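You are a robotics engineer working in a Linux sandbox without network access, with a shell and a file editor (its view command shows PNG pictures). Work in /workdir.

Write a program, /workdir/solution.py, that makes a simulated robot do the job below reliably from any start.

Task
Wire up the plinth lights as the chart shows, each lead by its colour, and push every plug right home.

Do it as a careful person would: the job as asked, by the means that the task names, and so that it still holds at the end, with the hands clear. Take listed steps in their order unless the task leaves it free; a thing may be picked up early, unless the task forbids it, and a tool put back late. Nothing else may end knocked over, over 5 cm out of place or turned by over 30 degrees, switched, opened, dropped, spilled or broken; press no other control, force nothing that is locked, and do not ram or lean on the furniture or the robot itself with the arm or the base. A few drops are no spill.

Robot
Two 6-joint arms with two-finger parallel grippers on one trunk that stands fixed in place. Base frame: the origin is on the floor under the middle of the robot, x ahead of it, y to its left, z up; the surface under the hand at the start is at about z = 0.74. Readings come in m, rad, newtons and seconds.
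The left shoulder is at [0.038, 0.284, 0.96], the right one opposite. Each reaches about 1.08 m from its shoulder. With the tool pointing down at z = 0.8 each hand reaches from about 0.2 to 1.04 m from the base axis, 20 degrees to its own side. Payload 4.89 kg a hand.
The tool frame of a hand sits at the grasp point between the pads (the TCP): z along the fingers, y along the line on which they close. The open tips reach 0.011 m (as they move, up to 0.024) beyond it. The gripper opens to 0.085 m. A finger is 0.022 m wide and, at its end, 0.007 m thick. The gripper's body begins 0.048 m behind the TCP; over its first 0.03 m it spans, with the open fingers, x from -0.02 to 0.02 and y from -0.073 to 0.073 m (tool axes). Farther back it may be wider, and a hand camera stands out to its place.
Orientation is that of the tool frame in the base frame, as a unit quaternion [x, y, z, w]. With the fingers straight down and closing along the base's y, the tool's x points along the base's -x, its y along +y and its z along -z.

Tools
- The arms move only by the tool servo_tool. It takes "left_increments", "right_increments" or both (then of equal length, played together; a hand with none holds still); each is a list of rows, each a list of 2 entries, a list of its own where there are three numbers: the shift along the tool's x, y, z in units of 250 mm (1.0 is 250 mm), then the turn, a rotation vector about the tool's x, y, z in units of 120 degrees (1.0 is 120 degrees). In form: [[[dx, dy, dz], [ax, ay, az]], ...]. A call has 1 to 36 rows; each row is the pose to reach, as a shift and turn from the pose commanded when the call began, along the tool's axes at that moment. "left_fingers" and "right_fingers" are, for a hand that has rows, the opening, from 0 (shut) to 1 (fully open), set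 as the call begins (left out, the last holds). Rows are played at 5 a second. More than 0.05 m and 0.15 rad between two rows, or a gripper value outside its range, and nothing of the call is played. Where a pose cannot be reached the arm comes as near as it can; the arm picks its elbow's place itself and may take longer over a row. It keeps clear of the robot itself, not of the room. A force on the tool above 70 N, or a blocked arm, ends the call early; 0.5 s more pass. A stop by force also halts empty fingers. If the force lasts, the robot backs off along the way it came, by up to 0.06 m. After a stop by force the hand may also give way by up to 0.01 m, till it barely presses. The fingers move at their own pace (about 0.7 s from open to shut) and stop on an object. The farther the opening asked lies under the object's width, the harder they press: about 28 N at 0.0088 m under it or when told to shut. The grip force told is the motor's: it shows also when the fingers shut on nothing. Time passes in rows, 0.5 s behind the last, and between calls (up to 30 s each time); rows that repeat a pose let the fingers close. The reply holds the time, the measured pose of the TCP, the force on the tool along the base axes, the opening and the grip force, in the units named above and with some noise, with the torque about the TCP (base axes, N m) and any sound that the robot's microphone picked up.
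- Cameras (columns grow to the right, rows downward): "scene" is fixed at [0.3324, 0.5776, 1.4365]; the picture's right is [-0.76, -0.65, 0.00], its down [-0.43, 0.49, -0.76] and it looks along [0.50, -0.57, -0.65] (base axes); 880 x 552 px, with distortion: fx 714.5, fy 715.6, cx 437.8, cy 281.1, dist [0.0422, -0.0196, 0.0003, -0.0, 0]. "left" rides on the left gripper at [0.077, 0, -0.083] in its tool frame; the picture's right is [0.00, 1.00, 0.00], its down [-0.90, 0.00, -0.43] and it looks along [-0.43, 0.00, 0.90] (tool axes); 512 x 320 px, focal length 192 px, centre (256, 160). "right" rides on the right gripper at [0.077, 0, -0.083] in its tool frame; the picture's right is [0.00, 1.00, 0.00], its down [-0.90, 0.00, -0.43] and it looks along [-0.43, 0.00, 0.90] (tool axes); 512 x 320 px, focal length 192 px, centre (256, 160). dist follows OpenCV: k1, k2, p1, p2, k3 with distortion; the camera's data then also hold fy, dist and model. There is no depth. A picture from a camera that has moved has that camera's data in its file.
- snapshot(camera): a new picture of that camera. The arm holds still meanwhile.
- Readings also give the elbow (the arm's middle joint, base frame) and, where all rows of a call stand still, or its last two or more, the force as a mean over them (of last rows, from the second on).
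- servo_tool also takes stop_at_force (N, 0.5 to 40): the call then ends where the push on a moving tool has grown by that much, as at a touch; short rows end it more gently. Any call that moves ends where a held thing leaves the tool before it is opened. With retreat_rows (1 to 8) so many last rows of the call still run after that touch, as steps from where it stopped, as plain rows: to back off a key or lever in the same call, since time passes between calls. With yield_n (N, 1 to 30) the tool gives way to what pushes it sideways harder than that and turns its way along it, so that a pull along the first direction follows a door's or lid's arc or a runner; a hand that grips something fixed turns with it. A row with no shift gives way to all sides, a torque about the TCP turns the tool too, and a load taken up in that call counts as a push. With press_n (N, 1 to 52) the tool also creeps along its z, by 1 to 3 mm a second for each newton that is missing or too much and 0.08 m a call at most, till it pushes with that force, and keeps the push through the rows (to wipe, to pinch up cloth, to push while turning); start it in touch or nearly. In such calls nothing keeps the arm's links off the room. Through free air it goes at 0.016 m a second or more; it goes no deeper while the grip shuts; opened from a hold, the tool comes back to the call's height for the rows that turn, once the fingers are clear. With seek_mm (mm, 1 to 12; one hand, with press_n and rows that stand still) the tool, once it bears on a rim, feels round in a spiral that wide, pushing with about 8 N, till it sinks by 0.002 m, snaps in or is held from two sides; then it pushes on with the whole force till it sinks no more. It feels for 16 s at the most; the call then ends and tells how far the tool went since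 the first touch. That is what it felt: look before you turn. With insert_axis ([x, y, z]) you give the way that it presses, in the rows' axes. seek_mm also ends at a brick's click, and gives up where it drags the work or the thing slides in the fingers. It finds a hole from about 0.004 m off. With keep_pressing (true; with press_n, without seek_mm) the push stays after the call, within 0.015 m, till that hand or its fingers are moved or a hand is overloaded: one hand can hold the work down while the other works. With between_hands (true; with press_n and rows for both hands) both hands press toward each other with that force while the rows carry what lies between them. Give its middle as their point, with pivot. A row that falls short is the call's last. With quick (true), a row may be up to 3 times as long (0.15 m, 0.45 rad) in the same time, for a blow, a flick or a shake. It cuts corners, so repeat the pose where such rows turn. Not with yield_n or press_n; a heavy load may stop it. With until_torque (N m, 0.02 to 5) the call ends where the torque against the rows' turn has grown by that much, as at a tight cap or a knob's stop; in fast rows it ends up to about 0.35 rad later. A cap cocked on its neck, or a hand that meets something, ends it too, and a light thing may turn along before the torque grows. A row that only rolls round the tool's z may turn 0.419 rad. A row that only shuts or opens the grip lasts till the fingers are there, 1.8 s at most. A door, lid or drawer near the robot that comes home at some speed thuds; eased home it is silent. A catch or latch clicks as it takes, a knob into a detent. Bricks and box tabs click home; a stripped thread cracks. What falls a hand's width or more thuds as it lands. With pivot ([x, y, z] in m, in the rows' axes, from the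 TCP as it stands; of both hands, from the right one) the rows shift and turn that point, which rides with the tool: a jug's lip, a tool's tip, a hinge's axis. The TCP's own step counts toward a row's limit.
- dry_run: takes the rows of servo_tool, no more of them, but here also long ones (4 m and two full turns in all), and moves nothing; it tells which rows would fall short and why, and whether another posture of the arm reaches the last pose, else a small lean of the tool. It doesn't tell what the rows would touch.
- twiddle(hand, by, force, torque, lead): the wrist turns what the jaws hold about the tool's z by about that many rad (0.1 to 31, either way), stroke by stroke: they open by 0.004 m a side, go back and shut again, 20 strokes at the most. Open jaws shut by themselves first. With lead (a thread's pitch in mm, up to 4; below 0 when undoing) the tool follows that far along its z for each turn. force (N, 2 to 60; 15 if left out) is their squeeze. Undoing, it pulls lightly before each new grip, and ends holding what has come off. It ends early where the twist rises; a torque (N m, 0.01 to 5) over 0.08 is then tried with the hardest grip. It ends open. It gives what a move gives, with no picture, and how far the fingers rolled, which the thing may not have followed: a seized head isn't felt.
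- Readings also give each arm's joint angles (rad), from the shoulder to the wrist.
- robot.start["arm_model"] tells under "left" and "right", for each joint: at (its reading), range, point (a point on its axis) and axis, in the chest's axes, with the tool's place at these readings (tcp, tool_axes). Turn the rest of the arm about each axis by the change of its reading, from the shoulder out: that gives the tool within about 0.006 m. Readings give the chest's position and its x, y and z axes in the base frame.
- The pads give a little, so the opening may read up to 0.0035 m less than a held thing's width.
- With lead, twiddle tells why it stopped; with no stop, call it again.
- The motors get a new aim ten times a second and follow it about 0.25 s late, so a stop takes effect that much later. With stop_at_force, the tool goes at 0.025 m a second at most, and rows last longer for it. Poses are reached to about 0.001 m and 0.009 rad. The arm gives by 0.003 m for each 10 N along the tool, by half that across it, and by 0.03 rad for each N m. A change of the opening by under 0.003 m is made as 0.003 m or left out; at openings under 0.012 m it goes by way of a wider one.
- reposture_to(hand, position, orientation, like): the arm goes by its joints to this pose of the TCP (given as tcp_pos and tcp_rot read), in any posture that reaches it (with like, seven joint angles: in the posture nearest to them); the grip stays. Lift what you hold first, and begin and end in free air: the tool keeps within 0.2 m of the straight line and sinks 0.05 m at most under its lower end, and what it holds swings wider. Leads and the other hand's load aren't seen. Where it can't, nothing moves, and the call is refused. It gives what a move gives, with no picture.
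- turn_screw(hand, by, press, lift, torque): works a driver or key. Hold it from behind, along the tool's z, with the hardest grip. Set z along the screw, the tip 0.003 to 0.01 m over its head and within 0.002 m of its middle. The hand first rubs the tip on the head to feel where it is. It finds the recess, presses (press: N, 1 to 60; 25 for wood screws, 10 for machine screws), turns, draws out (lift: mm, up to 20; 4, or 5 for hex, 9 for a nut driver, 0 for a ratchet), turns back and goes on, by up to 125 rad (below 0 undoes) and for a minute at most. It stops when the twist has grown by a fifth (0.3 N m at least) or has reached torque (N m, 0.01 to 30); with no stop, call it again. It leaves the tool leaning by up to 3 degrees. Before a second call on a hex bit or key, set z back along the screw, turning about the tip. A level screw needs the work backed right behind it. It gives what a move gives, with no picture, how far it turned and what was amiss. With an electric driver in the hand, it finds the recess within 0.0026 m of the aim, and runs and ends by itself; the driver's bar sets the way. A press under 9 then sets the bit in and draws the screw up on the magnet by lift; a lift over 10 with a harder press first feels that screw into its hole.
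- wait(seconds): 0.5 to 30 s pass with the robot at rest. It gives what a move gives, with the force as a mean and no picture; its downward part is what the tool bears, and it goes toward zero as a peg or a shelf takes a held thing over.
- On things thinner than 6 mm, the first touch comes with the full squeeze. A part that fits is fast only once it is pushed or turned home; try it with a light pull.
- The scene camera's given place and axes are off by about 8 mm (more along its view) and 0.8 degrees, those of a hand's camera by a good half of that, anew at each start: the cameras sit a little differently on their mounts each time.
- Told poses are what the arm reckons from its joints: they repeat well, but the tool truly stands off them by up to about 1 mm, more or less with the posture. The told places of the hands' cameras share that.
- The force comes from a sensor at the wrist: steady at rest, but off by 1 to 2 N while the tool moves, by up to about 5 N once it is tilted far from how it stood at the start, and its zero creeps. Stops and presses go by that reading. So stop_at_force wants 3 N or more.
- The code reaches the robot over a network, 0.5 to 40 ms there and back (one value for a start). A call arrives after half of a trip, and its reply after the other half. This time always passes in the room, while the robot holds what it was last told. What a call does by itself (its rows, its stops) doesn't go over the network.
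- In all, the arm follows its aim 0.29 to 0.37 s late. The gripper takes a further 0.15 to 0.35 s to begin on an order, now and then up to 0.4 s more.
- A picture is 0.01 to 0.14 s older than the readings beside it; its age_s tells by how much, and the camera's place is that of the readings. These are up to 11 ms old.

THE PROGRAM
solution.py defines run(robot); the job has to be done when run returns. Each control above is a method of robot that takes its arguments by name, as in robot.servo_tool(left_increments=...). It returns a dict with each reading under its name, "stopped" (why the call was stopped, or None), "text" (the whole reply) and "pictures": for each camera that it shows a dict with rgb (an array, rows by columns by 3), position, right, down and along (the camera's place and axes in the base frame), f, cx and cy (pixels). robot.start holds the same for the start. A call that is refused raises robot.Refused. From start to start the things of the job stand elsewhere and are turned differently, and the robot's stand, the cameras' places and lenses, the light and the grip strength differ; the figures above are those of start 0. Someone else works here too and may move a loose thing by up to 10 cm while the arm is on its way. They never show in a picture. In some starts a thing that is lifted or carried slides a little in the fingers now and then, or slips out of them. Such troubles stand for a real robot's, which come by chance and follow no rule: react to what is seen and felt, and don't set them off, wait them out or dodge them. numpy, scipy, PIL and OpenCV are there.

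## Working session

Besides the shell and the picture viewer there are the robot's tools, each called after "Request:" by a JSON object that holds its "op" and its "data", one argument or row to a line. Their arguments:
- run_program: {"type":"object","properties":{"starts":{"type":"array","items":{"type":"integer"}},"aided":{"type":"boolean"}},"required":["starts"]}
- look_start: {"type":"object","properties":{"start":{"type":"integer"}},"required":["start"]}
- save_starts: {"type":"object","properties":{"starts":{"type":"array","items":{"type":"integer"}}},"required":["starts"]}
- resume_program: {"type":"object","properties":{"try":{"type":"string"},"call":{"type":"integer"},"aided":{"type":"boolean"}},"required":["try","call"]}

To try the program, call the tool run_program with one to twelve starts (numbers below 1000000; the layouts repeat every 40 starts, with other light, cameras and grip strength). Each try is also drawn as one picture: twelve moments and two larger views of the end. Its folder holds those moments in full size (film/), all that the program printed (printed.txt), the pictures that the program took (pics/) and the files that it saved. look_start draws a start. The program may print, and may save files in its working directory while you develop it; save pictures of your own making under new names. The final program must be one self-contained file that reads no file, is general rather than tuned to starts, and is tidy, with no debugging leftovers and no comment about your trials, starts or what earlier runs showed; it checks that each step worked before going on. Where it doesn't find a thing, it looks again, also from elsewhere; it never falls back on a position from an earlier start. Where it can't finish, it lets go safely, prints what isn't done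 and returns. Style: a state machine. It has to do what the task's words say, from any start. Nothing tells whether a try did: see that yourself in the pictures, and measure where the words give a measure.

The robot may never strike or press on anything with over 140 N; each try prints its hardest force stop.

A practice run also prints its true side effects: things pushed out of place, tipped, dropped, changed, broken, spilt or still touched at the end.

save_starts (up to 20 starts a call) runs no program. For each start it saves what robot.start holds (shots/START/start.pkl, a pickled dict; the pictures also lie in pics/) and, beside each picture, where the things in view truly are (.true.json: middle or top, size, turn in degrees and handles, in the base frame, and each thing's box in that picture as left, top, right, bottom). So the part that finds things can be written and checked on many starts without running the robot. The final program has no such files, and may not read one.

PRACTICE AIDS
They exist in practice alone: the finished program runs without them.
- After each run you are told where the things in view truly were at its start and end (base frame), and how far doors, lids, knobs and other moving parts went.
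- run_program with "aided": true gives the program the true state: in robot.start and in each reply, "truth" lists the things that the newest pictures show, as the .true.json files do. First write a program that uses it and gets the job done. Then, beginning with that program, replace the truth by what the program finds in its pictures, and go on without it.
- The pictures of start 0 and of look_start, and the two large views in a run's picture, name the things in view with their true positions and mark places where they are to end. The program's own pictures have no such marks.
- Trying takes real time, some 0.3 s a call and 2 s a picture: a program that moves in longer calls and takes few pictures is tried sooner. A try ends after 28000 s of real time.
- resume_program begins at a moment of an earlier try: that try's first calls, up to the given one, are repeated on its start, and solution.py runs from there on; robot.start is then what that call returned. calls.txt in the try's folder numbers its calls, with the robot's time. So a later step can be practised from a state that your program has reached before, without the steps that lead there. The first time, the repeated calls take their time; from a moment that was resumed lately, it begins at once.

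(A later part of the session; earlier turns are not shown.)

```bash
cd /workdir && sed -n 420,860p clean.py
```

```text
    STEP = 0.0015

    def __init__(self, views, x_range, y_range, filled=()):
        self.cells = grid(np.arange(*x_range, self.STEP), np.arange(*y_range, self.STEP), 0.008)
        self.inland = (self.cells[..., 0] > TABLE_FRONT + 0.008) & (self.cells[..., 1] < TABLE_LEFT + 0.016)
        weights = []
        for view in views:
            classify(view)
            rays = self.cells - view.pose.p
            steepness = -rays[..., 2] / np.linalg.norm(rays, axis=2)
            weights.append(view.sample(view.usable * past_plugs(view, filled), self.cells) * np.maximum(steepness, 0.1) ** 24)
        total = sum(weights) + 1e-12
        self.seen = (total > 1e-7).astype(np.float32)
        self.maps, self.hidden = {}, {}
        for colour in CHART:
            clear = [weight * view.sample(1.04 - hiding(view, colour), self.cells) for view, weight in zip(views, weights)]
            self.hidden[colour] = np.clip(1.04 - sum(clear) / total, 0, 1).astype(np.float32)
            self.maps[colour] = (sum(weight * view.sample(solid_map(view, colour), self.cells)
                                     for view, weight in zip(views, clear)) / (sum(clear) + 1e-12)).astype(np.float32)
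        self.rgb = (25 + sum((weight / total)[..., None] * view.sample(view.rgb * (100 / view.table_colour), self.cells)
                             for view, weight in zip(views, weights))).astype(np.float32)

    def points(self, colour):
        return self.cells[self.maps[colour] > 0.6]

    def at(self, image, points):
        """The image's values at these places on the table."""
        index = ((np.asarray(points)[:, :2] - self.cells[0, 0, :2]) / self.STEP).astype(np.float32)[None]
        return cv2.remap(image, index[..., 1], index[..., 0], cv2.INTER_LINEAR, borderMode=cv2.BORDER_REPLICATE)[0]

    def trace(self, colour, start=None, end=None):
        """The line of a cord from one place to another; an end that isn't given is where it is last seen."""
        if start is None:
            parts, count = ndimage.label((self.maps[colour] > 0.5) & self.inland)
            if not count:
                return np.zeros((0, 2))
            longest = np.argmax([parts[box].shape[0] + parts[box].shape[1] for box in ndimage.find_objects(parts)]) + 1
            start = self._follow(colour, self.cells[parts == longest][0], None)[-1]
        line = self._follow(colour, start, end)
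        if len(line) * LINK < 0.68 * CORD_LENGTH[colour]:  # it has cut off a loop
            line = self._follow(colour, start, None)
            line = evenly(np.vstack([line, self._follow(colour, line[-1], start if end is None else end, line[20:-4])]))
        return line

    def _follow(self, colour, start, end, taken=()):
        own = cv2.GaussianBlur(self.maps[colour], (0, 0), 0.8) * (1 if colour in NEUTRAL else 2)
        for place in taken:
            cv2.circle(own, np.rint((place - self.cells[0, 0, :2]) / self.STEP).astype(int)[::-1].tolist(), 2, 0.3, -1)
        hidden = (cv2.dilate(self.hidden[colour], np.ones((3, 3), np.uint8)) > 0.3) | (self.cells[..., 0] < TABLE_FRONT - 0.005)
        toll = (1 + np.where(hidden & (self.cells[..., 0] < -0.015), 12, 60) * ramp(own, 0.75, 0.05) ** 2
                + ramp(own, 2, 0)).ravel()
        index = np.arange(own.size).reshape(own.shape)
        pairs = ((index[:-1], index[1:], 1), (index[:, :-1], index[:, 1:], 1),
                 (index[:-1, :-1], index[1:, 1:], 2 ** 0.5), (index[:-1, 1:], index[1:, :-1], 2 ** 0.5))
        tails, heads, lengths = (np.concatenate([np.broadcast_to(pair[k], pair[0].shape).ravel() for pair in pairs])
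                                 for k in range(3))
        graph = csr_matrix((lengths * (toll[tails] + toll[heads]), (tails, heads)), shape=(own.size, own.size))
        places = self.cells[..., :2].reshape(-1, 2)
        first = np.linalg.norm(places - start[:2], axis=1).argmin()
        before = dijkstra(graph, directed=False, indices=first, return_predecessors=True)[1]
        if end is None:
            shown = (own > (0.5 if colour == "black" else 0.35)) & self.inland
            gain = np.select([shown, hidden], [1.0, -0.2], -1.5).ravel()
            gain[first], before[first] = 0.0, first
            earlier = before
            for _ in range(10):  # sums the gain along the way to each cell
                gain, earlier = gain + gain[earlier], earlier[earlier]
            chain = [gain.argmax()]
        else:
            chain = [np.linalg.norm(places - end[:2], axis=1).argmin()]
        while chain[-1] != first:
            chain.append(before[chain[-1]])
        return evenly(ndimage.gaussian_filter1d(places[chain[::-1]], 2.5, axis=0, mode="nearest"))

    def crossings(self, lines, first, second):
        """Where the lines of two leads cross: the index on each, and whether the first is on top."""
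        def unlike(colour, index, place):
            near = lines[colour][np.clip(index + np.array([-9, -7, -5, 5, 7, 9]), 0, len(lines[colour]) - 1)]
            hidden = np.sum(self.at(self.maps[colour], near) < 0.2) >= 3
            return hidden + np.linalg.norm(np.log(np.median(self.at(self.rgb, near), axis=0) / self.at(self.rgb, [place])[0]))

        return [(i, j, unlike(first, i, place) < unlike(second, j, place))
                for i, j, place in intersections(lines[first], lines[second]) if place[0] > TABLE_FRONT]

    def plugs(self, colour, count):
        """The likeliest loose plugs of this colour as (score, pose), the best first."""
        own = self.maps[colour]
        evidence = ((2 * own - 1) * (1 - 0.8 * self.hidden[colour] * (1 - own)) * self.seen).astype(np.float32)
        headings = np.radians(np.arange(-180, 180, 10))
        scores = []
        for heading in headings:
            fore, aft, cord, around = (cv2.filter2D(evidence, -1, kernel, borderType=cv2.BORDER_CONSTANT)
                                       for kernel in self._kernels(colour, heading))
            body = 0.25 * (fore + aft) + 0.5 * np.minimum(fore, aft)
            scores.append(np.minimum(0.45 * body + 0.2 * cord - 0.35 * around, body + 0.25))
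        scores = np.array(scores)
        best = scores.max(axis=0) * (self.cells[..., 0] < -0.012)
        found = []
        while len(found) < count and best.max() > 0.3:
            cell = np.unravel_index(best.argmax(), best.shape)
            x, y, _ = self.cells[cell]
            found.append((float(best[cell]), level_pose(x, y, BODY_HEIGHT / 2, headings[scores[:, *cell].argmax()])))
            along, across, _ = np.abs(np.moveaxis(found[-1][1].inverse().carry(self.cells), 2, 0))
            best[(along < 0.028) & (across < 0.012)] = 0
        return found

    def _kernels(self, colour, heading):
        offsets = np.arange(-24, 25) * self.STEP
        along, across, _ = np.moveaxis(grid(offsets, offsets, 0) @ turn("z", heading), 2, 0)
        across, half, end = np.abs(across), BODY_WIDTH[colour] / 2, BODY_LENGTH / 2
        body = (np.abs(along) < end - 0.001) & (across < half - 0.001)
        cord = (along < -end - 0.002) & (along > -end - 0.016) & (across < 0.002)
        flanks = (np.abs(along) < end) & (across > half + 0.003) & (across < half + 0.007)
        front = (along > end + 0.003) & (along < end + 0.018) & (across < half) & (across > 0.002)
        shoulders = (along < -end - 0.005) & (along > -end - 0.014) & (across > 0.0055) & (across < 0.009)
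        around = flanks | front | shoulders
        return [(part / part.sum()).astype(np.float32) for part in (body & (along >= 0), body & (along <= 0), cord, around)]


def outline_distance(corners, pixels):
    """Signed distance of the pixels from the convex outline of the corners, negative inside."""
    hull = corners[cv2.convexHull(corners.astype(np.float32), returnPoints=False)[:, 0]]
    edges = np.roll(hull, -1, axis=0) - hull
    normals = np.stack([edges[:, 1], -edges[:, 0]], axis=1) / (np.linalg.norm(edges, axis=1)[:, None] + 1e-9)
    return (pixels @ normals.T - np.sum(hull * normals, axis=1)).max(axis=1)


class PlugShape:
    """A plug's body and sleeve in its own frame: x toward the pin, origin in the body's middle."""

    ROUNDING = 0.0012

    def __init__(self, colour):
        half = np.array([BODY_LENGTH, BODY_WIDTH[colour], BODY_HEIGHT]) / 2 - self.ROUNDING
        self.body = half * np.array(list(itertools.product((-1, 1), repeat=3)))
        angles = np.arange(8) * np.pi / 4
        self.sleeve = np.array([[x, radius * np.cos(a), radius * np.sin(a)] for a in angles for x, radius in
                                ((-BODY_LENGTH / 2, 0.004), (-BODY_LENGTH / 2 - SLEEVE_LENGTH, 0.0028))])
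        self.cord = np.array([-BODY_LENGTH / 2 - SLEEVE_LENGTH - 0.004, 0, 0])
        self.pin = np.array([[x, y * PIN_WIDTH[colour] / 2, z] for x in (0.015, 0.014 + PIN_LENGTH[colour])
                             for y in (-1, 1) for z in (-0.002, 0.002)])

    def distance(self, view, pose, pixels):
        scale = view.f / ((pose.p - view.pose.p) @ view.pose.R[:, 2])
        body = outline_distance(view.project(pose.carry(self.body)), pixels) - self.ROUNDING * scale
        return np.minimum(body, outline_distance(view.project(pose.carry(self.sleeve)), pixels))

    def band(self, view, pose, colour, width):
        """The pixels along the outline that tell for or against the plug, and what they tell."""
        corners = view.project(pose.carry(np.vstack([self.body, self.sleeve])))
        low = np.clip(corners.min(axis=0) - width - 3, 0, view.grey.shape[::-1]).astype(int)
        high = np.clip(corners.max(axis=0) + width + 4, 0, view.grey.shape[::-1]).astype(int)
        pixels = np.mgrid[low[0]:high[0], low[1]:high[1]].reshape(2, -1).T
        index = (pixels[:, 1], pixels[:, 0])
        scale = view.f / ((pose.p - view.pose.p) @ view.pose.R[:, 2])
        keep = ((np.abs(self.distance(view, pose, pixels)) < width) & (view.usable[index] > 0.5)
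                & (other_leads(view, colour)[index] < 0.4)
                & (np.linalg.norm(pixels - view.project(pose.carry(self.cord)), axis=1) > 0.0065 * scale))
        if colour in NEUTRAL:
            keep &= outline_distance(view.project(pose.carry(self.pin)), pixels) > 0.5
        return pixels[keep].astype(float), solid_map(view, colour)[index][keep]


def other_leads(view, colour):
    """How far each pixel shows a lead of another colour."""
    maps = [view.colours[name] for name in CHART if name not in (colour, "black")]
    if colour != "black":
        maps.append(view.colours["black"] * ramp(view.contrast, 0.55, 0.4))
    return np.clip(sum(maps), 0, 1)


def fit_plug(views, colour, pose):
    """Fit the outline of a plug that lies on the table to the views.

    Returns the pose and the misfit: 0 for a perfect outline, about 0.5 for none at all.
    """
    def placed(values):
        return pose @ level_pose(values[0], values[1], 0.0, values[2])

    shape = PlugShape(colour)
    doubt = np.array([0.004, 0.004, 0.2, 0.3])
    values, misfit = np.zeros(4), 1.0
    for width, softness in ((6.0, 1.6), (4.0, 0.8), (3.0, 0.55)):
        bands = [(view, *shape.band(view, placed(values), colour, width)) for view in views]
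        bands = [band for band in bands if len(band[1]) > 40]
        if not bands:
            return pose, 1.0

        def errors(trial):
            inside = [0.5 - 0.5 * np.tanh((shape.distance(view, placed(trial), pixels) - trial[3]) / (2 * softness))
                      for view, pixels, _ in bands]
            return np.concatenate([np.concatenate(inside) - np.concatenate([seen for _, _, seen in bands]),
                                   0.5 * trial / doubt])

        fit = least_squares(errors, values, x_scale=doubt, loss="soft_l1", f_scale=0.4, max_nfev=12, ftol=1e-3)
        values, misfit = fit.x, float(np.abs(fit.fun[:-4]).mean())
    return placed(values), misfit


# ---------------------------------------------------------------- the arms

class Arm:
    """One arm: its aim, its camera's seat and its own estimate of the bench frame."""

    def __init__(self, name, start):
        self.name = name
        self.side = 1.0 if name == "left" else -1.0
        self.bench = level_pose(0, 0, 0, 0)
        self.seat = level_pose(0, 0, 0, 0)
        self.reply = start
        self.aim = self.told()
        self.camera = self.told().inverse() @ View(start["pictures"][name]).told
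        self._measure_links(start)

    def _measure_links(self, start):
        model = start["arm_model"][self.name]
        points, axes = np.array(model["point"]), np.array(model["axis"])
        across = axes[1] / np.linalg.norm(axes[1])

        def length(a, b):
            return np.linalg.norm((b - a) - (b - a) @ across * across)

        self.shoulder = points[0] + start["chest position"]
        self.span = length(points[1], points[3]) + length(points[3], points[4])
        self.wrist_link = abs((points[6] - points[5]) @ axes[5])
        self.tool_link = abs((np.array(model["tcp"]) - points[5]) @ axes[6])
        self.offset = (np.array(model["tcp"]) - points[0]) @ across

    def stretch(self, pose):
        """How much of its span the arm needs for a pose in the bench frame."""
        pose = self.bench @ pose
        wrist = pose.p - self.tool_link * pose.R[:, 2] - self.shoulder
        bearing = np.arctan2(wrist[1], wrist[0]) - np.arcsin(self.offset / max(np.hypot(*wrist[:2]), 0.2))
        across = np.array([-np.sin(bearing), np.cos(bearing), 0.0])
        link = np.cross(pose.R[:, 2], across)
        elbow_end = wrist - self.offset * across - self.wrist_link * link / np.linalg.norm(link)
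        return np.linalg.norm(elbow_end) / self.span

    def reaches(self, *poses):
        return all(self.stretch(pose) < 0.975 for pose in poses)

    def within_reach(self, pose):
        """The pose, drawn back from the boxes as far as the arm needs."""
        while not self.reaches(pose) and pose.p[0] > TABLE_FRONT:
            pose = pose.shifted([-0.005, 0, 0])
        return pose

    def told(self):
        return Pose(np.array(self.reply[self.name + "_tcp_pos"], float),
                    Rotation.from_quat(self.reply[self.name + "_tcp_rot"]).as_matrix())

    @property
    def pose(self):
        return self.bench.inverse() @ self.told()

    @property
    def target(self):
        return self.bench.inverse() @ self.aim

    @property
    def force(self):
        return self.bench.R.T @ np.array(self.reply[self.name + "_ft_force"], float)

    @property
    def opening(self):
        return self.reply[self.name + "_grip_width"]

    @property
    def squeeze(self):
        return self.reply[self.name + "_grip_force"]


class Rig:
    """Moves the arms through poses in the bench frame and takes their pictures."""

    def __init__(self, robot):
        self.robot = robot
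        self.arms = {name: Arm(name, robot.start) for name in HANDS}
        self.snapped = False  # whether a plug has been heard to snap home since this was cleared

    def other(self, arm):
        return self.arms["right" if arm.name == "left" else "left"]

    def move(self, arm, *path, **options):
        return self.move_all({arm: path}, **options)

    def move_all(self, paths, opening=None, step=0.045, rest=2, in_touch=False, **options):
        """Play the arms' paths together. Returns why they stopped early, or None."""
        tracks = {arm: self._track(arm, path, step) for arm, path in paths.items()}
        length = max(len(track) for track in tracks.values()) + rest
        for first in range(0, length, 36):
            call, aims = dict(options), {}
            for arm, track in tracks.items():
                poses = (track + track[-1:] * length)[first:min(first + 36, length)]
                call[arm.name + "_increments"] = [self._row(arm.aim.inverse() @ pose) for pose in poses]
                if opening is not None:
                    call[arm.name + "_fingers"] = float(np.clip(opening / MAX_OPENING, 0, 1))
                aims[arm] = poses[-1]
            reply = self.robot.servo_tool(**call)
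            self.snapped |= re.search("heard:.*(snap|click)", reply["text"]) is not None
            for arm in self.arms.values():
                arm.reply = reply
            for arm, aim in aims.items():
                if reply["stopped"] or (not in_touch and aim.gap(arm.told())[0] > 0.004):
                    arm.aim = arm.told()
                else:
                    arm.aim = aim if in_touch else aim.towards(arm.told(), 0.4)
            if reply["stopped"]:
                return reply["stopped"]
        return None

    @staticmethod
    def _track(arm, path, step):
        track, last = [], arm.aim
        for pose in path:
            goal = arm.bench @ pose
            distance, angle = last.gap(goal)
            count = int(max(1, np.ceil(distance / step), np.ceil(angle / 0.13)))
            track += [last.towards(goal, k / count) for k in range(1, count + 1)]
            last = goal
        return track

    @staticmethod
    def _row(change):
        spin = Rotation.from_matrix(change.R).as_rotvec()
        return [(change.p / 0.25).tolist(), (spin / np.radians(120)).tolist()]

    def settle(self, arm, pose):
        """Go to the pose, and make up for what the arm falls short."""
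        self.move(arm, pose, step=0.012)
        for _ in range(3):
            if arm.pose.gap(pose)[0] < 0.0007:
                break
            arm.aim = arm.aim.towards(arm.told(), 0.7)
            self.move(arm, pose)

    def lift_clear(self, arm, height):
        """Rise to that height. Where a cord holds the fingers, give it slack and try again."""
        for _ in range(5):
            pose = arm.pose
            rise = height - pose.p[2]
            if rise < 0.005 or not self.move(arm, pose.shifted([-0.004, 0, min(rise, 0.03)]), pose.shifted([-0.01, 0, rise]),
                                             step=0.006, stop_at_force=5):
                return True
            pull = arm.force * [1, 1, 0]
            self.move(arm, arm.pose.shifted(0.025 * pull / (np.linalg.norm(pull) + 1e-6) - [0, 0, 0.005]),
                      step=0.004, stop_at_force=4)
        return False

    def look(self, arm):
        view = View(self.robot.snapshot(camera=arm.name)["pictures"][arm.name])
        view.pose = arm.bench.inverse() @ view.told @ arm.seat
        return view



# ---------------------------------------------------------------- planning a grasp

def relief(views, colour, centre):
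    """The places round the centre where this lead lies: x, y, height and radius of each."""
    step = 0.0015
    span, heights = np.arange(-56, 57) * step, np.arange(0, 0.056, 0.002)
    cells = np.concatenate([grid(span, span, z) for z in heights]) + [*centre[:2], 0]
    evidence, weight = 0.3 * np.log(0.05), 0.3
    for view in views:
        own = solid_map(view, colour) * (ramp(view.contrast, 0.75, 0.55) if colour == "black" else 1)
        known = view.sample(view.usable * (1 - other_leads(view, colour) * (1 - own)), cells)
        evidence = evidence + known * np.log(view.sample(cv2.GaussianBlur(own, (0, 0), 0.9), cells) + 0.05)
        weight = weight + known
    score = (np.exp(evidence / weight) * (weight > 2.0)).reshape(len(heights), len(span), len(span))
    there = score.max(axis=0) > 0.42
    smooth = ndimage.gaussian_filter(score, (0.5, 1, 1))
    peak = np.maximum(smooth - 0.85 * smooth.max(axis=0), 1e-9)
    height = np.tensordot(heights, peak, 1) / peak.sum(axis=0)
    thick = cv2.morphologyEx(ndimage.binary_fill_holes(there).astype(np.uint8) if colour == "black" else there.astype(np.uint8),
                             cv2.MORPH_OPEN, cv2.getStructuringElement(cv2.MORPH_ELLIPSE, (8, 8))) > 0
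    radius = np.where(thick, BODY_HEIGHT / 2, 0.002)
    return np.column_stack([cells[:len(span)][there][:, :2], np.maximum(height, radius)[there], radius[there]])


def obstacles_near(views, colour, plug):
    """Cords and other plugs round the plug: x, y, height and radius of each point."""
    found = []
    for name in CHART:
        points = relief(views, name, plug.p)
        along, across, _ = np.abs(plug.inverse().carry(points[:, :3]) + [0.002, 0, 0]).T
        beside = across - BODY_WIDTH[colour] / 2
        if name == colour:
            behind = (plug.inverse().carry(points[:, :3])[:, 0] < 0) & (across < 0.007) & (points[:, 2] < 0.013)
            points = points[~((along < 0.036) & (beside < 0.005) | behind)]
        elif name in NEUTRAL:  # the plug's own shadow and its bright pin
            points = points[~((along < 0.032) & (beside < 0.004) & (points[:, 2] < 0.0065))]
        found.append(points)
    return np.concatenate(found)


def hand_points(opening):
    """Points on the outside of the gripper and its camera, in the tool frame."""
    half = opening / 2
    sections = [(TIP_REACH, 0.011, half + 0.007), (-0.012, 0.012, half + 0.011), (-0.022, 0.016, half + 0.03),
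                (-0.035, 0.02, 0.055), (-0.048, 0.02, 0.066), (-0.08, 0.038, 0.066)]
    points = [[x * a, y * b, z] for z, x, y in sections for a in (-1, 1) for b in (-1, -0.5, 0, 0.5, 1)]
    return np.array(points + [[0.085 + x, y, -0.09 + z] for x, y, z in itertools.product((-0.025, 0.025), repeat=3)])


def clears_boxes(pose, opening):
    x, _, z = pose.carry(hand_points(opening)).T
    return not np.any((x > -0.002) & (z < BOX_HEIGHT + 0.003) | (x > 0.01) & (z < 0.088) | (x > 0.08))


def tips_pose(plug, lean, along=0.0, across=0.0, height=0.0015):
    """The tool's pose at a plug, with the fingers' lowest corners that high above its underside."""
    frame = plug.shifted([0, 0, -BODY_HEIGHT / 2])
    axes = frame.R @ tool_axes(0.0, lean)
    tips = frame.carry([along - 0.002, across, height + FINGER_WIDTH / 2 * abs(np.sin(lean))])
    return Pose(tips - TIP_REACH * axes[:, 2], axes)


@dataclass
class Approach:
    """The way of the open fingers: down at the first pose, then on through the others."""
    poses: list
    opening: float
    back_out: float = 0.0  # how far the plug has to be drawn back from under a cord before it is lifted
    cost: float = 0.0


ABOVE_PLUG = BODY_HEIGHT + 0.0025


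def approach_routes():
    """Routes of the finger tips to the plug, as (along, across, height), with a cost for each.

    Where a cord is in the way the fingers come down next to it and push it aside: over the
    plug if the cord hangs high, else along the table from before or behind the plug.
    """
    for height, shift in itertools.product((0.0015, 0.005), (0.0, -0.003, -0.006, 0.002)):
        end, cost = (shift, 0.0, height), 200 * abs(shift) + 150 * (height - 0.0015)
        yield [end], cost
        if shift in (0.0, -0.003):
```

```bash
cd /workdir && sed -n 860,1260p clean.py
```

```text
        if shift in (0.0, -0.003):
            for along, across in itertools.product((-0.03, -0.015, 0, 0.015, 0.03), np.arange(-6, 7) * 0.0075):
                yield [(along, across, ABOVE_PLUG), (shift, 0.0, ABOVE_PLUG), end], cost + 0.6 + 15 * np.hypot(along, across)
        if shift == 0.0:
            for along in (-0.06, -0.05, -0.04, -0.03, -0.02, -0.01, 0.01, 0.02, 0.03):
                yield [(along, 0.0, height), end], cost + 0.6 + 15 * abs(along)
            for along, across in itertools.product((0.044, 0.056), np.arange(-6, 7) * 0.0075):
                yield [(along, across, height), (along, 0.0, height), end], cost + 0.6 + 15 * (along + abs(across))


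def plan_approach(arm, colour, plug, lean, obstacles, filled):
    """The way down round the plug that disturbs the least, or None."""
    frame = plug.shifted([0, 0, -BODY_HEIGHT / 2]).inverse()
    points, radius = frame.carry(obstacles[:, :3]), obstacles[:, 3]
    fixed = frame.carry(np.array([seated(name).carry([x, y, 0.0065]) for name in filled for y in (-0.009, 0.009)
                                  for x in np.arange(-0.034, 0.015, 0.008)]).reshape(-1, 3))
    stiffness = np.where(radius > 0.003, 3.0, 0.3) + (points[:, 2] > 0.018) * 5 * np.exp((obstacles[:, 0] + 0.055) / 0.012)

    def within(items, place, reach):
        lag = 0.5 * lean * items[:, 2]
        return ((np.abs(items[:, 0] - place[0] + 0.002 + lag) < FINGER_WIDTH / 2 + 0.0015 + lag)
                & (np.abs(items[:, 1] - place[1]) < reach))

    on_nose = within(points, (0.022, 0.0), BODY_WIDTH[colour] / 2) & (points[:, 2] > 0.008)
    options = []
    for (route, cost), room in itertools.product(approach_routes(), (0.009, 0.006)):
        reach = (BODY_WIDTH[colour] + room) / 2 + FINGER_THICKNESS + 0.0005
        level = route[0][2]
        tall = points[:, 2] + radius > level + 0.001
        places = [a + (np.array(b) - a) * share for a, b in zip(route, route[1:]) for share in (0.25, 0.5, 0.75, 1)]
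        if any(within(fixed, place, reach + 0.002).any() for place in [route[0]] + places):
            continue
        landed_on = tall & within(points, route[0], reach + 0.002 * (len(route) > 1))
        swept = tall & np.any([within(points, place, reach) for place in places] or [landed_on], axis=0)
        pinched = (within(points, route[-1], reach) & (points[:, 2] + radius > route[-1][2] + 0.001)
                   & (points[:, 2] < level + 0.002))
        cost += 0.15 * np.sum(landed_on | pinched) + 0.02 * stiffness[swept].sum() + 100 * (0.009 - room)
        back_out = 0.035 - min(route[0][0], 0) if np.sum(on_nose | swept & (route[0][0] < -0.005)) > 4 else 0.0
        options.append((cost + 25 * back_out, len(options), route, BODY_WIDTH[colour] + room, back_out))
    for cost, _, route, opening, back_out in sorted(options):
        poses = [tips_pose(plug, lean, *place) for place in route]
        if arm.reaches(*poses) and all(clears_boxes(pose, opening) for pose in poses):
            return Approach(poses, opening, back_out, cost)
    return None


# ---------------------------------------------------------------- how the leads lie

def cord_end(plug):
    return plug.carry([-BODY_LENGTH / 2 - SLEEVE_LENGTH, 0, 0])[:2]


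def on_table(place, direction):
    return level_pose(*place, BODY_HEIGHT / 2, np.arctan2(direction[1], direction[0]))


@dataclass
class Errand:
    """One plug on its way to a socket, or to a better spot on the table."""
    colour: str
    socket: str
    plug: Pose
    spot: Pose = None
    arm: Arm = None
    lean: float = 0.0
    approach: Approach = None
    held: Pose = None  # the plug in the tool frame
    tug: list = None  # the tool's poses, where the plug first has to be drawn out by its cord


@dataclass
class Crossing:
    index: int  # along the lead's line
    other: str
    on_top: bool


class Layout:
    """Where the leads lie: their loose plugs, their lines and how these cross."""

    def __init__(self, plan, empty):
        self.plan = plan
        self.wanted = {colour: [name for name in sockets if name in empty] for colour, sockets in CHART.items()}
        self.loose, self.lines = {}, {}
        for colour, sockets in CHART.items():
            wanted = self.wanted[colour]
            self.loose[colour] = [plug for score, plug in plan.plugs(colour, len(wanted)) if score > 0.5] if wanted else []
            ends = [cord_end(seated(name)) for name in sockets if name not in wanted] + [plug.p for plug in self.loose[colour]]
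            line = plan.trace(colour, *ends)
            if len(line) > 20:
                self.lines[colour] = line
        self.crossings = {colour: [] for colour in CHART}
        for first, second in itertools.combinations(self.lines, 2):
            for i, j, on_top in plan.crossings(self.lines, first, second):
                self.crossings[first].append(Crossing(i, second, on_top))
                self.crossings[second].append(Crossing(j, first, not on_top))

    def missing(self):
        return [colour for colour in CHART if len(self.loose[colour]) < len(self.wanted[colour])]

    def lost_plugs(self, colour):
        """Where the plugs that aren't seen should be: at the open ends of the lead's line."""
        lines = [self.lines[colour], self.lines[colour][::-1]] if colour in self.lines else []
        return [on_table(line[-5], line[-3] - line[-12]) for line in lines[:len(self.wanted[colour]) - len(self.loose[colour])]]

    def lies_on(self, upper, lower):
        return any(crossing.on_top and crossing.other == lower for crossing in self.crossings[upper])

    def from_plug(self, colour, plug):
        """The lead's line and its crossings, both in their order from this plug on."""
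        line, crossings = self.lines.get(colour, plug.p[None, :2]), self.crossings[colour]
        behind = plug.carry(np.outer(np.arange(len(line[:30])) * -LINK, [1, 0, 0]))[:, :2]
        if np.linalg.norm(line[:30] - behind) > np.linalg.norm(line[::-1][:30] - behind):
            line, crossings = line[::-1], [Crossing(len(line) - 1 - c.index, c.other, c.on_top) for c in crossings]
        return line, sorted(crossings, key=lambda crossing: crossing.index)

    def others(self, colour):
        return [line for name, line in self.lines.items() if name != colour]

    def other_points(self, colour):
        pins = [plug.carry([x, 0, 0])[:2] for name in CHART if name != colour for plug in self.loose[name] for x in (0.012, 0.024)]
        return np.vstack(self.others(colour) + pins + [[1.0, 0.0]])

    def room(self, colour, places):
        """How far these places are from the other leads."""
        return cKDTree(self.other_points(colour)).query(places)[0]

    def hurdles(self, colour, *way):
        """How often a way through these places crosses other leads."""
        return sum(len(intersections(np.array(way)[:, :2], other)) for other in self.others(colour))

    def awkwardness(self, colour, places):
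        """How badly a plug would lie at these places: near other leads, the boxes or an edge."""
        x, y = np.moveaxis(places, -1, 0)
        return (2 * ramp(self.room(colour, places), 0.035, 0.012)
                + 5 * (ramp(x, -0.085, -0.04) + ramp(x, -0.18, -0.23) + ramp(y, 0.33, 0.38) + ramp(y, -0.42, -0.47)))

    def free_spot(self, colour, y, shunned=(), origin=None):
        """A place to lay a plug down: near y, clear of the shunned lines and with a free way from the origin."""
        places = grid(np.arange(-0.14, -0.08, 0.005), y + np.arange(-0.06, 0.06, 0.005), 0)[..., :2].reshape(-1, 2)
        costs = self.awkwardness(colour, places) + 10 * np.linalg.norm(places - [0, y], axis=1)
        for line in shunned:
            costs += 1.5 * ramp(cKDTree(line).query(places)[0], 0.035, 0.012)
        if origin is not None:
            costs += [2 * self.hurdles(colour, origin[:2], place) for place in places]
        return on_table(places[costs.argmin()], (1, 0))

    def clearing(self, errand, errands):
        """An errand that first moves a plug away from under this one's socket, or None."""
        for other in errands:
            x, y, _ = other.plug.p
            if other is not errand and x > -0.062 and abs(y - SOCKETS[errand.socket][0]) < 0.036:
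                own_leg = self.from_plug(other.colour, other.plug)[0][-60:]
                to_come = cord_path(errand.colour, *map(seated, CHART[errand.colour]))
                spot = self.free_spot(other.colour, y, (own_leg, to_come), other.plug.p)
                return Errand(other.colour, None, other.plug, spot)
        return None

    def too_short(self, errand):
        """Whether the cord, held under a lead that is plugged in, wouldn't reach over it to the socket."""
        line, crossings = self.from_plug(errand.colour, errand.plug)
        held = [line[c.index] for c in crossings if not c.on_top and len(self.wanted[c.other]) < 2]
        ends = [cord_end(seated(name)) for name in CHART[errand.colour]]
        return len(self.wanted[errand.colour]) == 1 and any(
            np.linalg.norm(place - ends, axis=1).sum() > CORD_LENGTH[errand.colour] + 0.045 for place in held)

    def unlinking(self):
        """An errand that parts two loose leads which are hooked into each other, or None."""
        options = []
        for colour in CHART:
            for plug in self.loose[colour] if len(self.loose[colour]) == 2 else ():
                line, crossings = self.from_plug(colour, plug)
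                under = [c for c in crossings if not c.on_top and len(self.loose[c.other]) == 2 and self.lies_on(colour, c.other)]
                if not under or not any(c.other == under[0].other and c.index < under[0].index for c in crossings):
                    continue
                pivot, leaving = line[under[0].index], line[max(under[0].index - 3, 0)]
                for heading, share in itertools.product(np.radians(np.arange(-70, 71, 5)), (1.0, 0.85)):
                    direction = np.array([np.cos(heading), np.sin(heading)])
                    reach = np.linspace(0.012, share * under[0].index * LINK + 0.02, 9)
                    way = np.vstack([leaving, pivot + np.outer(reach, direction)])
                    place = way[-1] - 0.02 * direction
                    apart = np.linalg.norm(np.vstack([line[-30:], plug.p[:2]]) - place, axis=1).min()
                    if place[0] < -0.05 and apart > 0.028 and not intersections(way, self.lines[under[0].other]):
                        cost = (self.awkwardness(colour, place) + self.hurdles(colour, *way)
                                + 5 * np.linalg.norm(place - plug.p[:2]) + 2 * (1 - share) + 0.3 * abs(heading))
                        options.append((cost, len(options), Errand(colour, None, plug, on_table(place, direction))))
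        return min(options)[2] if options else None


# ---------------------------------------------------------------- drawing a plug out by its cord

def dragged(line, goals):
    """How a stretch of cord comes to lie when its first point is drawn to each of the goals."""
    lines = np.repeat(line[None], len(goals), axis=0)
    links = np.linalg.norm(np.diff(line, axis=0), axis=1)
    for share in np.linspace(0, 1, 16):
        lines[:, 0] = line[0] + share * (goals - line[0])
        for k, link in enumerate(links):
            step = lines[:, k + 1] - lines[:, k]
            lines[:, k + 1] = lines[:, k] + step * np.minimum(1, link / np.linalg.norm(step, axis=1))[:, None]
    return lines


def tugs_along(layout, errand, line):
    """Ways to draw the plug at the line's start into the open: the cost, and the grip's place before and after."""
    colour = errand.colour
    both_loose = len(layout.wanted[colour]) == 2  # then a tug toward the boxes would push the other plug up to them
    swerves, lengths = np.array(list(itertools.product(np.radians(np.arange(-60, 61, 20)), (0.04, 0.06, 0.085, 0.11, 0.14)))).T
    for k in range(24, len(line) - 30, 4):
        offsets = line[k] - np.vstack([np.delete(line, np.s_[k - 15:k + 16], axis=0), layout.other_points(colour)])
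        away = min(offsets, key=np.linalg.norm)
        room = np.linalg.norm(away)
        if room < 0.013 or not TABLE_FRONT + 0.01 < line[k, 0] < -0.07 or layout.plan.at(layout.plan.maps[colour], line[k:k + 1]) < 0.3:
            continue
        grip = line[k] + away / room * max(0.019 - room, 0)  # so that a finger fits between two cords
        course = on_table(line[k], line[k + 4] - line[k - 4]).heading
        goals = line[k] + lengths[:, None] * np.column_stack([np.cos(course + swerves), np.sin(course + swerves)])
        for swerve, length, goal, stretch in zip(swerves, lengths, goals, dragged(line[k::-4], goals)):
            slack = (len(line) - k) * LINK - np.linalg.norm(goal - line[-1])
            if (slack < 0.02 or not (TABLE_FRONT < goal[0] < -0.07 and TABLE_RIGHT < goal[1] < TABLE_LEFT)
                    or layout.room(colour, np.linspace(line[k], goal, 12)).min() < 0.012):
                continue
            plug = on_table(stretch[-1], stretch[-1] - stretch[-4])
            cost = (layout.awkwardness(colour, plug.p[:2]) + 3 * ramp(abs(plug.heading), 0.8, 2.4)
                    + layout.hurdles(colour, *stretch) + 5 * both_loose * ramp(goal[0] - line[k, 0], 0, 0.05)
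                    + 6 * abs(plug.p[1] - SOCKETS[errand.socket][0]) + 2 * ramp(room, 0.03, 0.019)
                    + 4 * ramp(room, 0.019, 0.013) + 3 * length + 3 * k * LINK + 0.3 * abs(swerve))
            yaw = wrap(2 * (course + swerve / 4)) / 2 - swerve / 4
            yield cost, level_pose(*grip, BODY_HEIGHT / 2, yaw), level_pose(*goal, BODY_HEIGHT / 2 + 0.008, yaw + swerve / 2)


def plan_tugs(layout, errand, earlier):
    """The ways to tug, the best first; grips near the earlier ones come last.

    Where both ends of the lead lie together, either leg of its loop may lead to the plug.
    """
    line, _ = layout.from_plug(errand.colour, errand.plug)
    options = list(tugs_along(layout, errand, line))
    if np.linalg.norm(line[-1] - errand.plug.p[:2]) < 0.04:
        options += [(cost + 2, first, last) for cost, first, last in tugs_along(layout, errand, line[::-1])]
    options.sort(key=lambda option: option[0] + sum(6 * ramp(np.linalg.norm(option[1].p[:2] - place[:2]), 0.08, 0.02)
                                                    for place in earlier))
    return [option[1:] for option in options]


# ---------------------------------------------------------------- choosing the order

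def cord_path(colour, first, second):
    """How a cord would run between two plugs, seen from above."""
    ends = [cord_end(first), cord_end(second)]
    t = np.linspace(0, 1, 60)[:, None]
    for reach in np.arange(0.02, 0.3, 0.005):
        inner = [end - reach * plug.R[:2, 0] for end, plug in zip(ends, (first, second))]
        path = (1 - t) ** 3 * ends[0] + 3 * t * (1 - t) * ((1 - t) * inner[0] + t * inner[1]) + t ** 3 * ends[1]
        if np.linalg.norm(np.diff(path, axis=0), axis=1).sum() > CORD_LENGTH[colour]:
            break
    return np.vstack([first.p[:2], path, second.p[:2]])


def encloses(path, place):
    return cv2.pointPolygonTest(path.astype(np.float32), tuple(place), False) > 0


def cover_cost(path, errand):
    """How much a cord that hangs from a socket would be in the way of the errand."""
    place, goal = errand.plug.p[:2], SOCKETS[errand.socket][0]
    cost = ramp(np.linalg.norm(path - place, axis=1).min(), 0.032, 0.01) * (1 + 3 * ramp(place[0], -0.085, -0.05))
    if encloses(path, place):
        cost += ramp(max(path[:, 1].min() - goal, goal - path[:, 1].max()), -0.01, 0.15) * 1.5
    return float(cost)


def shove_cost(layout, colour, path, errand):
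    """How badly a cord that lies round the errand's lead would sweep it against the boxes, when drawn in to this path."""
    own, other = layout.lines.get(errand.colour), layout.lines.get(colour)
    if own is None or other is None:
        return 0.0
    bend, place = own[own[:, 0].argmin()], errand.plug.p[:2]
    shove = path[:, 0].min() - bend[0]
    caught = encloses(other, bend) and encloses(path, place)
    return float(3 * caught * ramp(shove, 0, 0.02) * ramp(place[0] + shove, -0.08, -0.04))


def crowding(points, plug):
    """How much of something lies where the fingers have to go round the plug."""
    along, across, _ = plug.inverse().carry(points).T
    return float(np.clip((np.sum((np.abs(along + 0.002) < 0.013) & (np.abs(across) < 0.018)) - 10) / 40, 0, 2))


def errands_for(colour, plugs, sockets):
    """Pair plugs with sockets so that the lead doesn't cross itself."""
    if len(plugs) == 2:
        forward = plugs[0].R[:, 0] + plugs[1].R[:, 0] + [0.5, 0, 0]
        plugs = sorted(plugs, key=lambda plug: np.cross(plug.p, forward)[2])
    elif plugs:
        sockets = sorted(sockets, key=lambda name: abs(SOCKETS[name][0] - plugs[0].p[1]))
    return [Errand(colour, socket, plug) for plug, socket in zip(plugs, sockets)]


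def hindrances(layout, errands, colour):
    """For each set of this lead's errands done (as bits), what it adds to the cost of each errand."""
    own = [k for k, errand in enumerate(errands) if errand.colour == colour]
    points, table = layout.plan.points(colour), {}
    for done in itertools.chain(*(itertools.combinations(own, count) for count in range(len(own) + 1))):
        ends = {name: seated(name) for name in CHART[colour]}
        ends.update({errands[k].socket: errands[k].plug for k in own if k not in done})
        path = cord_path(colour, *ends.values())
        to_do = len(own) - len(done)
        costs = []
        for errand in errands:
            if errand.colour == colour:
                after = {**ends, errand.socket: seated(errand.socket)}
                left, right = (after[name].p[1] for name in CHART[colour])
                strain = ramp(left - right, CORD_LENGTH[colour] - 0.09, CORD_LENGTH[colour])
                costs.append(0.0 if to_do < 2 else 1.2 * ramp(left - right, 0.06, -0.02) + strain)
            else:
                burden = 3.0 * (to_do > 0 and layout.lies_on(colour, errand.colour))
                in_the_way = (crowding(points, errand.plug) if to_do == 2
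                              else cover_cost(path, errand) + shove_cost(layout, colour, path, errand))
                costs.append(burden + in_the_way + 0.6 * (to_do == 1))
        table[sum(1 << k for k in done)] = np.array(costs)
    return sum(1 << k for k in own), table


def rank_errands(layout, errands):
    """What all the errands would cost, in their best order, with each of them done first."""
    tables = [hindrances(layout, errands, colour) for colour in {errand.colour for errand in errands}]
    rest, totals = np.zeros(1 << len(errands)), []
    for done in range(len(rest) - 2, -1, -1):
        costs = sum(table[done & bits] for bits, table in tables)
        totals = [np.inf if done >> k & 1 else cost + rest[done | 1 << k] for k, cost in enumerate(costs)]
        rest[done] = min(totals)
    return totals


# ---------------------------------------------------------------- the state machine

class State(Enum):
    FIND_ROW = auto()
    CALIBRATE = auto()
    SURVEY = auto()
    CHOOSE = auto()
    TUG = auto()
    INSPECT = auto()
    GRASP = auto()
    CARRY = auto()
    PUT_DOWN = auto()
    ENTER = auto()
    PUSH = auto()
    PRESS_HOME = auto()
    REGRIP = auto()
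    PULL_OUT = auto()
    RELEASE = auto()
    VERIFY = auto()
    FINISH = auto()
    DONE = auto()


CARRY_Z = 0.06  # of a held plug
SKIM_Z = 0.026  # of a held plug with nothing in its way
TRAVEL_Z = 0.11  # of the empty tool
LOOSE_OPENING = 0.024
IN_MOUTH = 0.0009  # a pin that is this far in has found its socket
PIN_DROOP = 0.0004


class Wiring:
    """Each state is a method of the same name that returns the next state."""

    def __init__(self, robot):
        self.rig = Rig(robot)
        self.left, self.right = (self.rig.arms[name] for name in HANDS)
        self.empty = set(SOCKETS)
        self.unsnapped = set()  # sockets whose plug is in, but wasn't heard to snap home
        self.suspect = set()  # sockets whose plug may have been pulled since it went home
        self.pressed = set()  # suspects that have since been pressed home
        self.in_the_way = set()  # sockets whose plug has to come out again for a while
        self.stuck = set()  # sockets whose plug would neither go home nor come out
        self.given_up = set()  # empty sockets whose plug couldn't be got at
        self.vain_grips = {colour: [] for colour in CHART}  # places where a tug at the cord has failed
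        self.tries = Counter()  # of each step, for each socket
        self.misses = Counter()  # failures to take up each socket's plug since it was last drawn out
        self.layout = None
        self.errand = None

    def run(self):
        state = State.FIND_ROW
        while state is not State.DONE:
            try:
                state = getattr(self, state.name.lower())()
            except self.rig.robot.Refused as refusal:
                print(f"The robot refused a move: {refusal}")
                state = State.DONE if state is State.FINISH else State.FINISH
        for socket in sorted(self.empty | self.unsnapped | self.stuck):
            print(f"Not done: the {COLOUR_FOR[socket]} plug is not home in {socket}.")

    @property
    def filled(self):
        return [socket for socket in SOCKETS if socket not in self.empty]

    def may_try(self, step, socket=None, limit=3):
```

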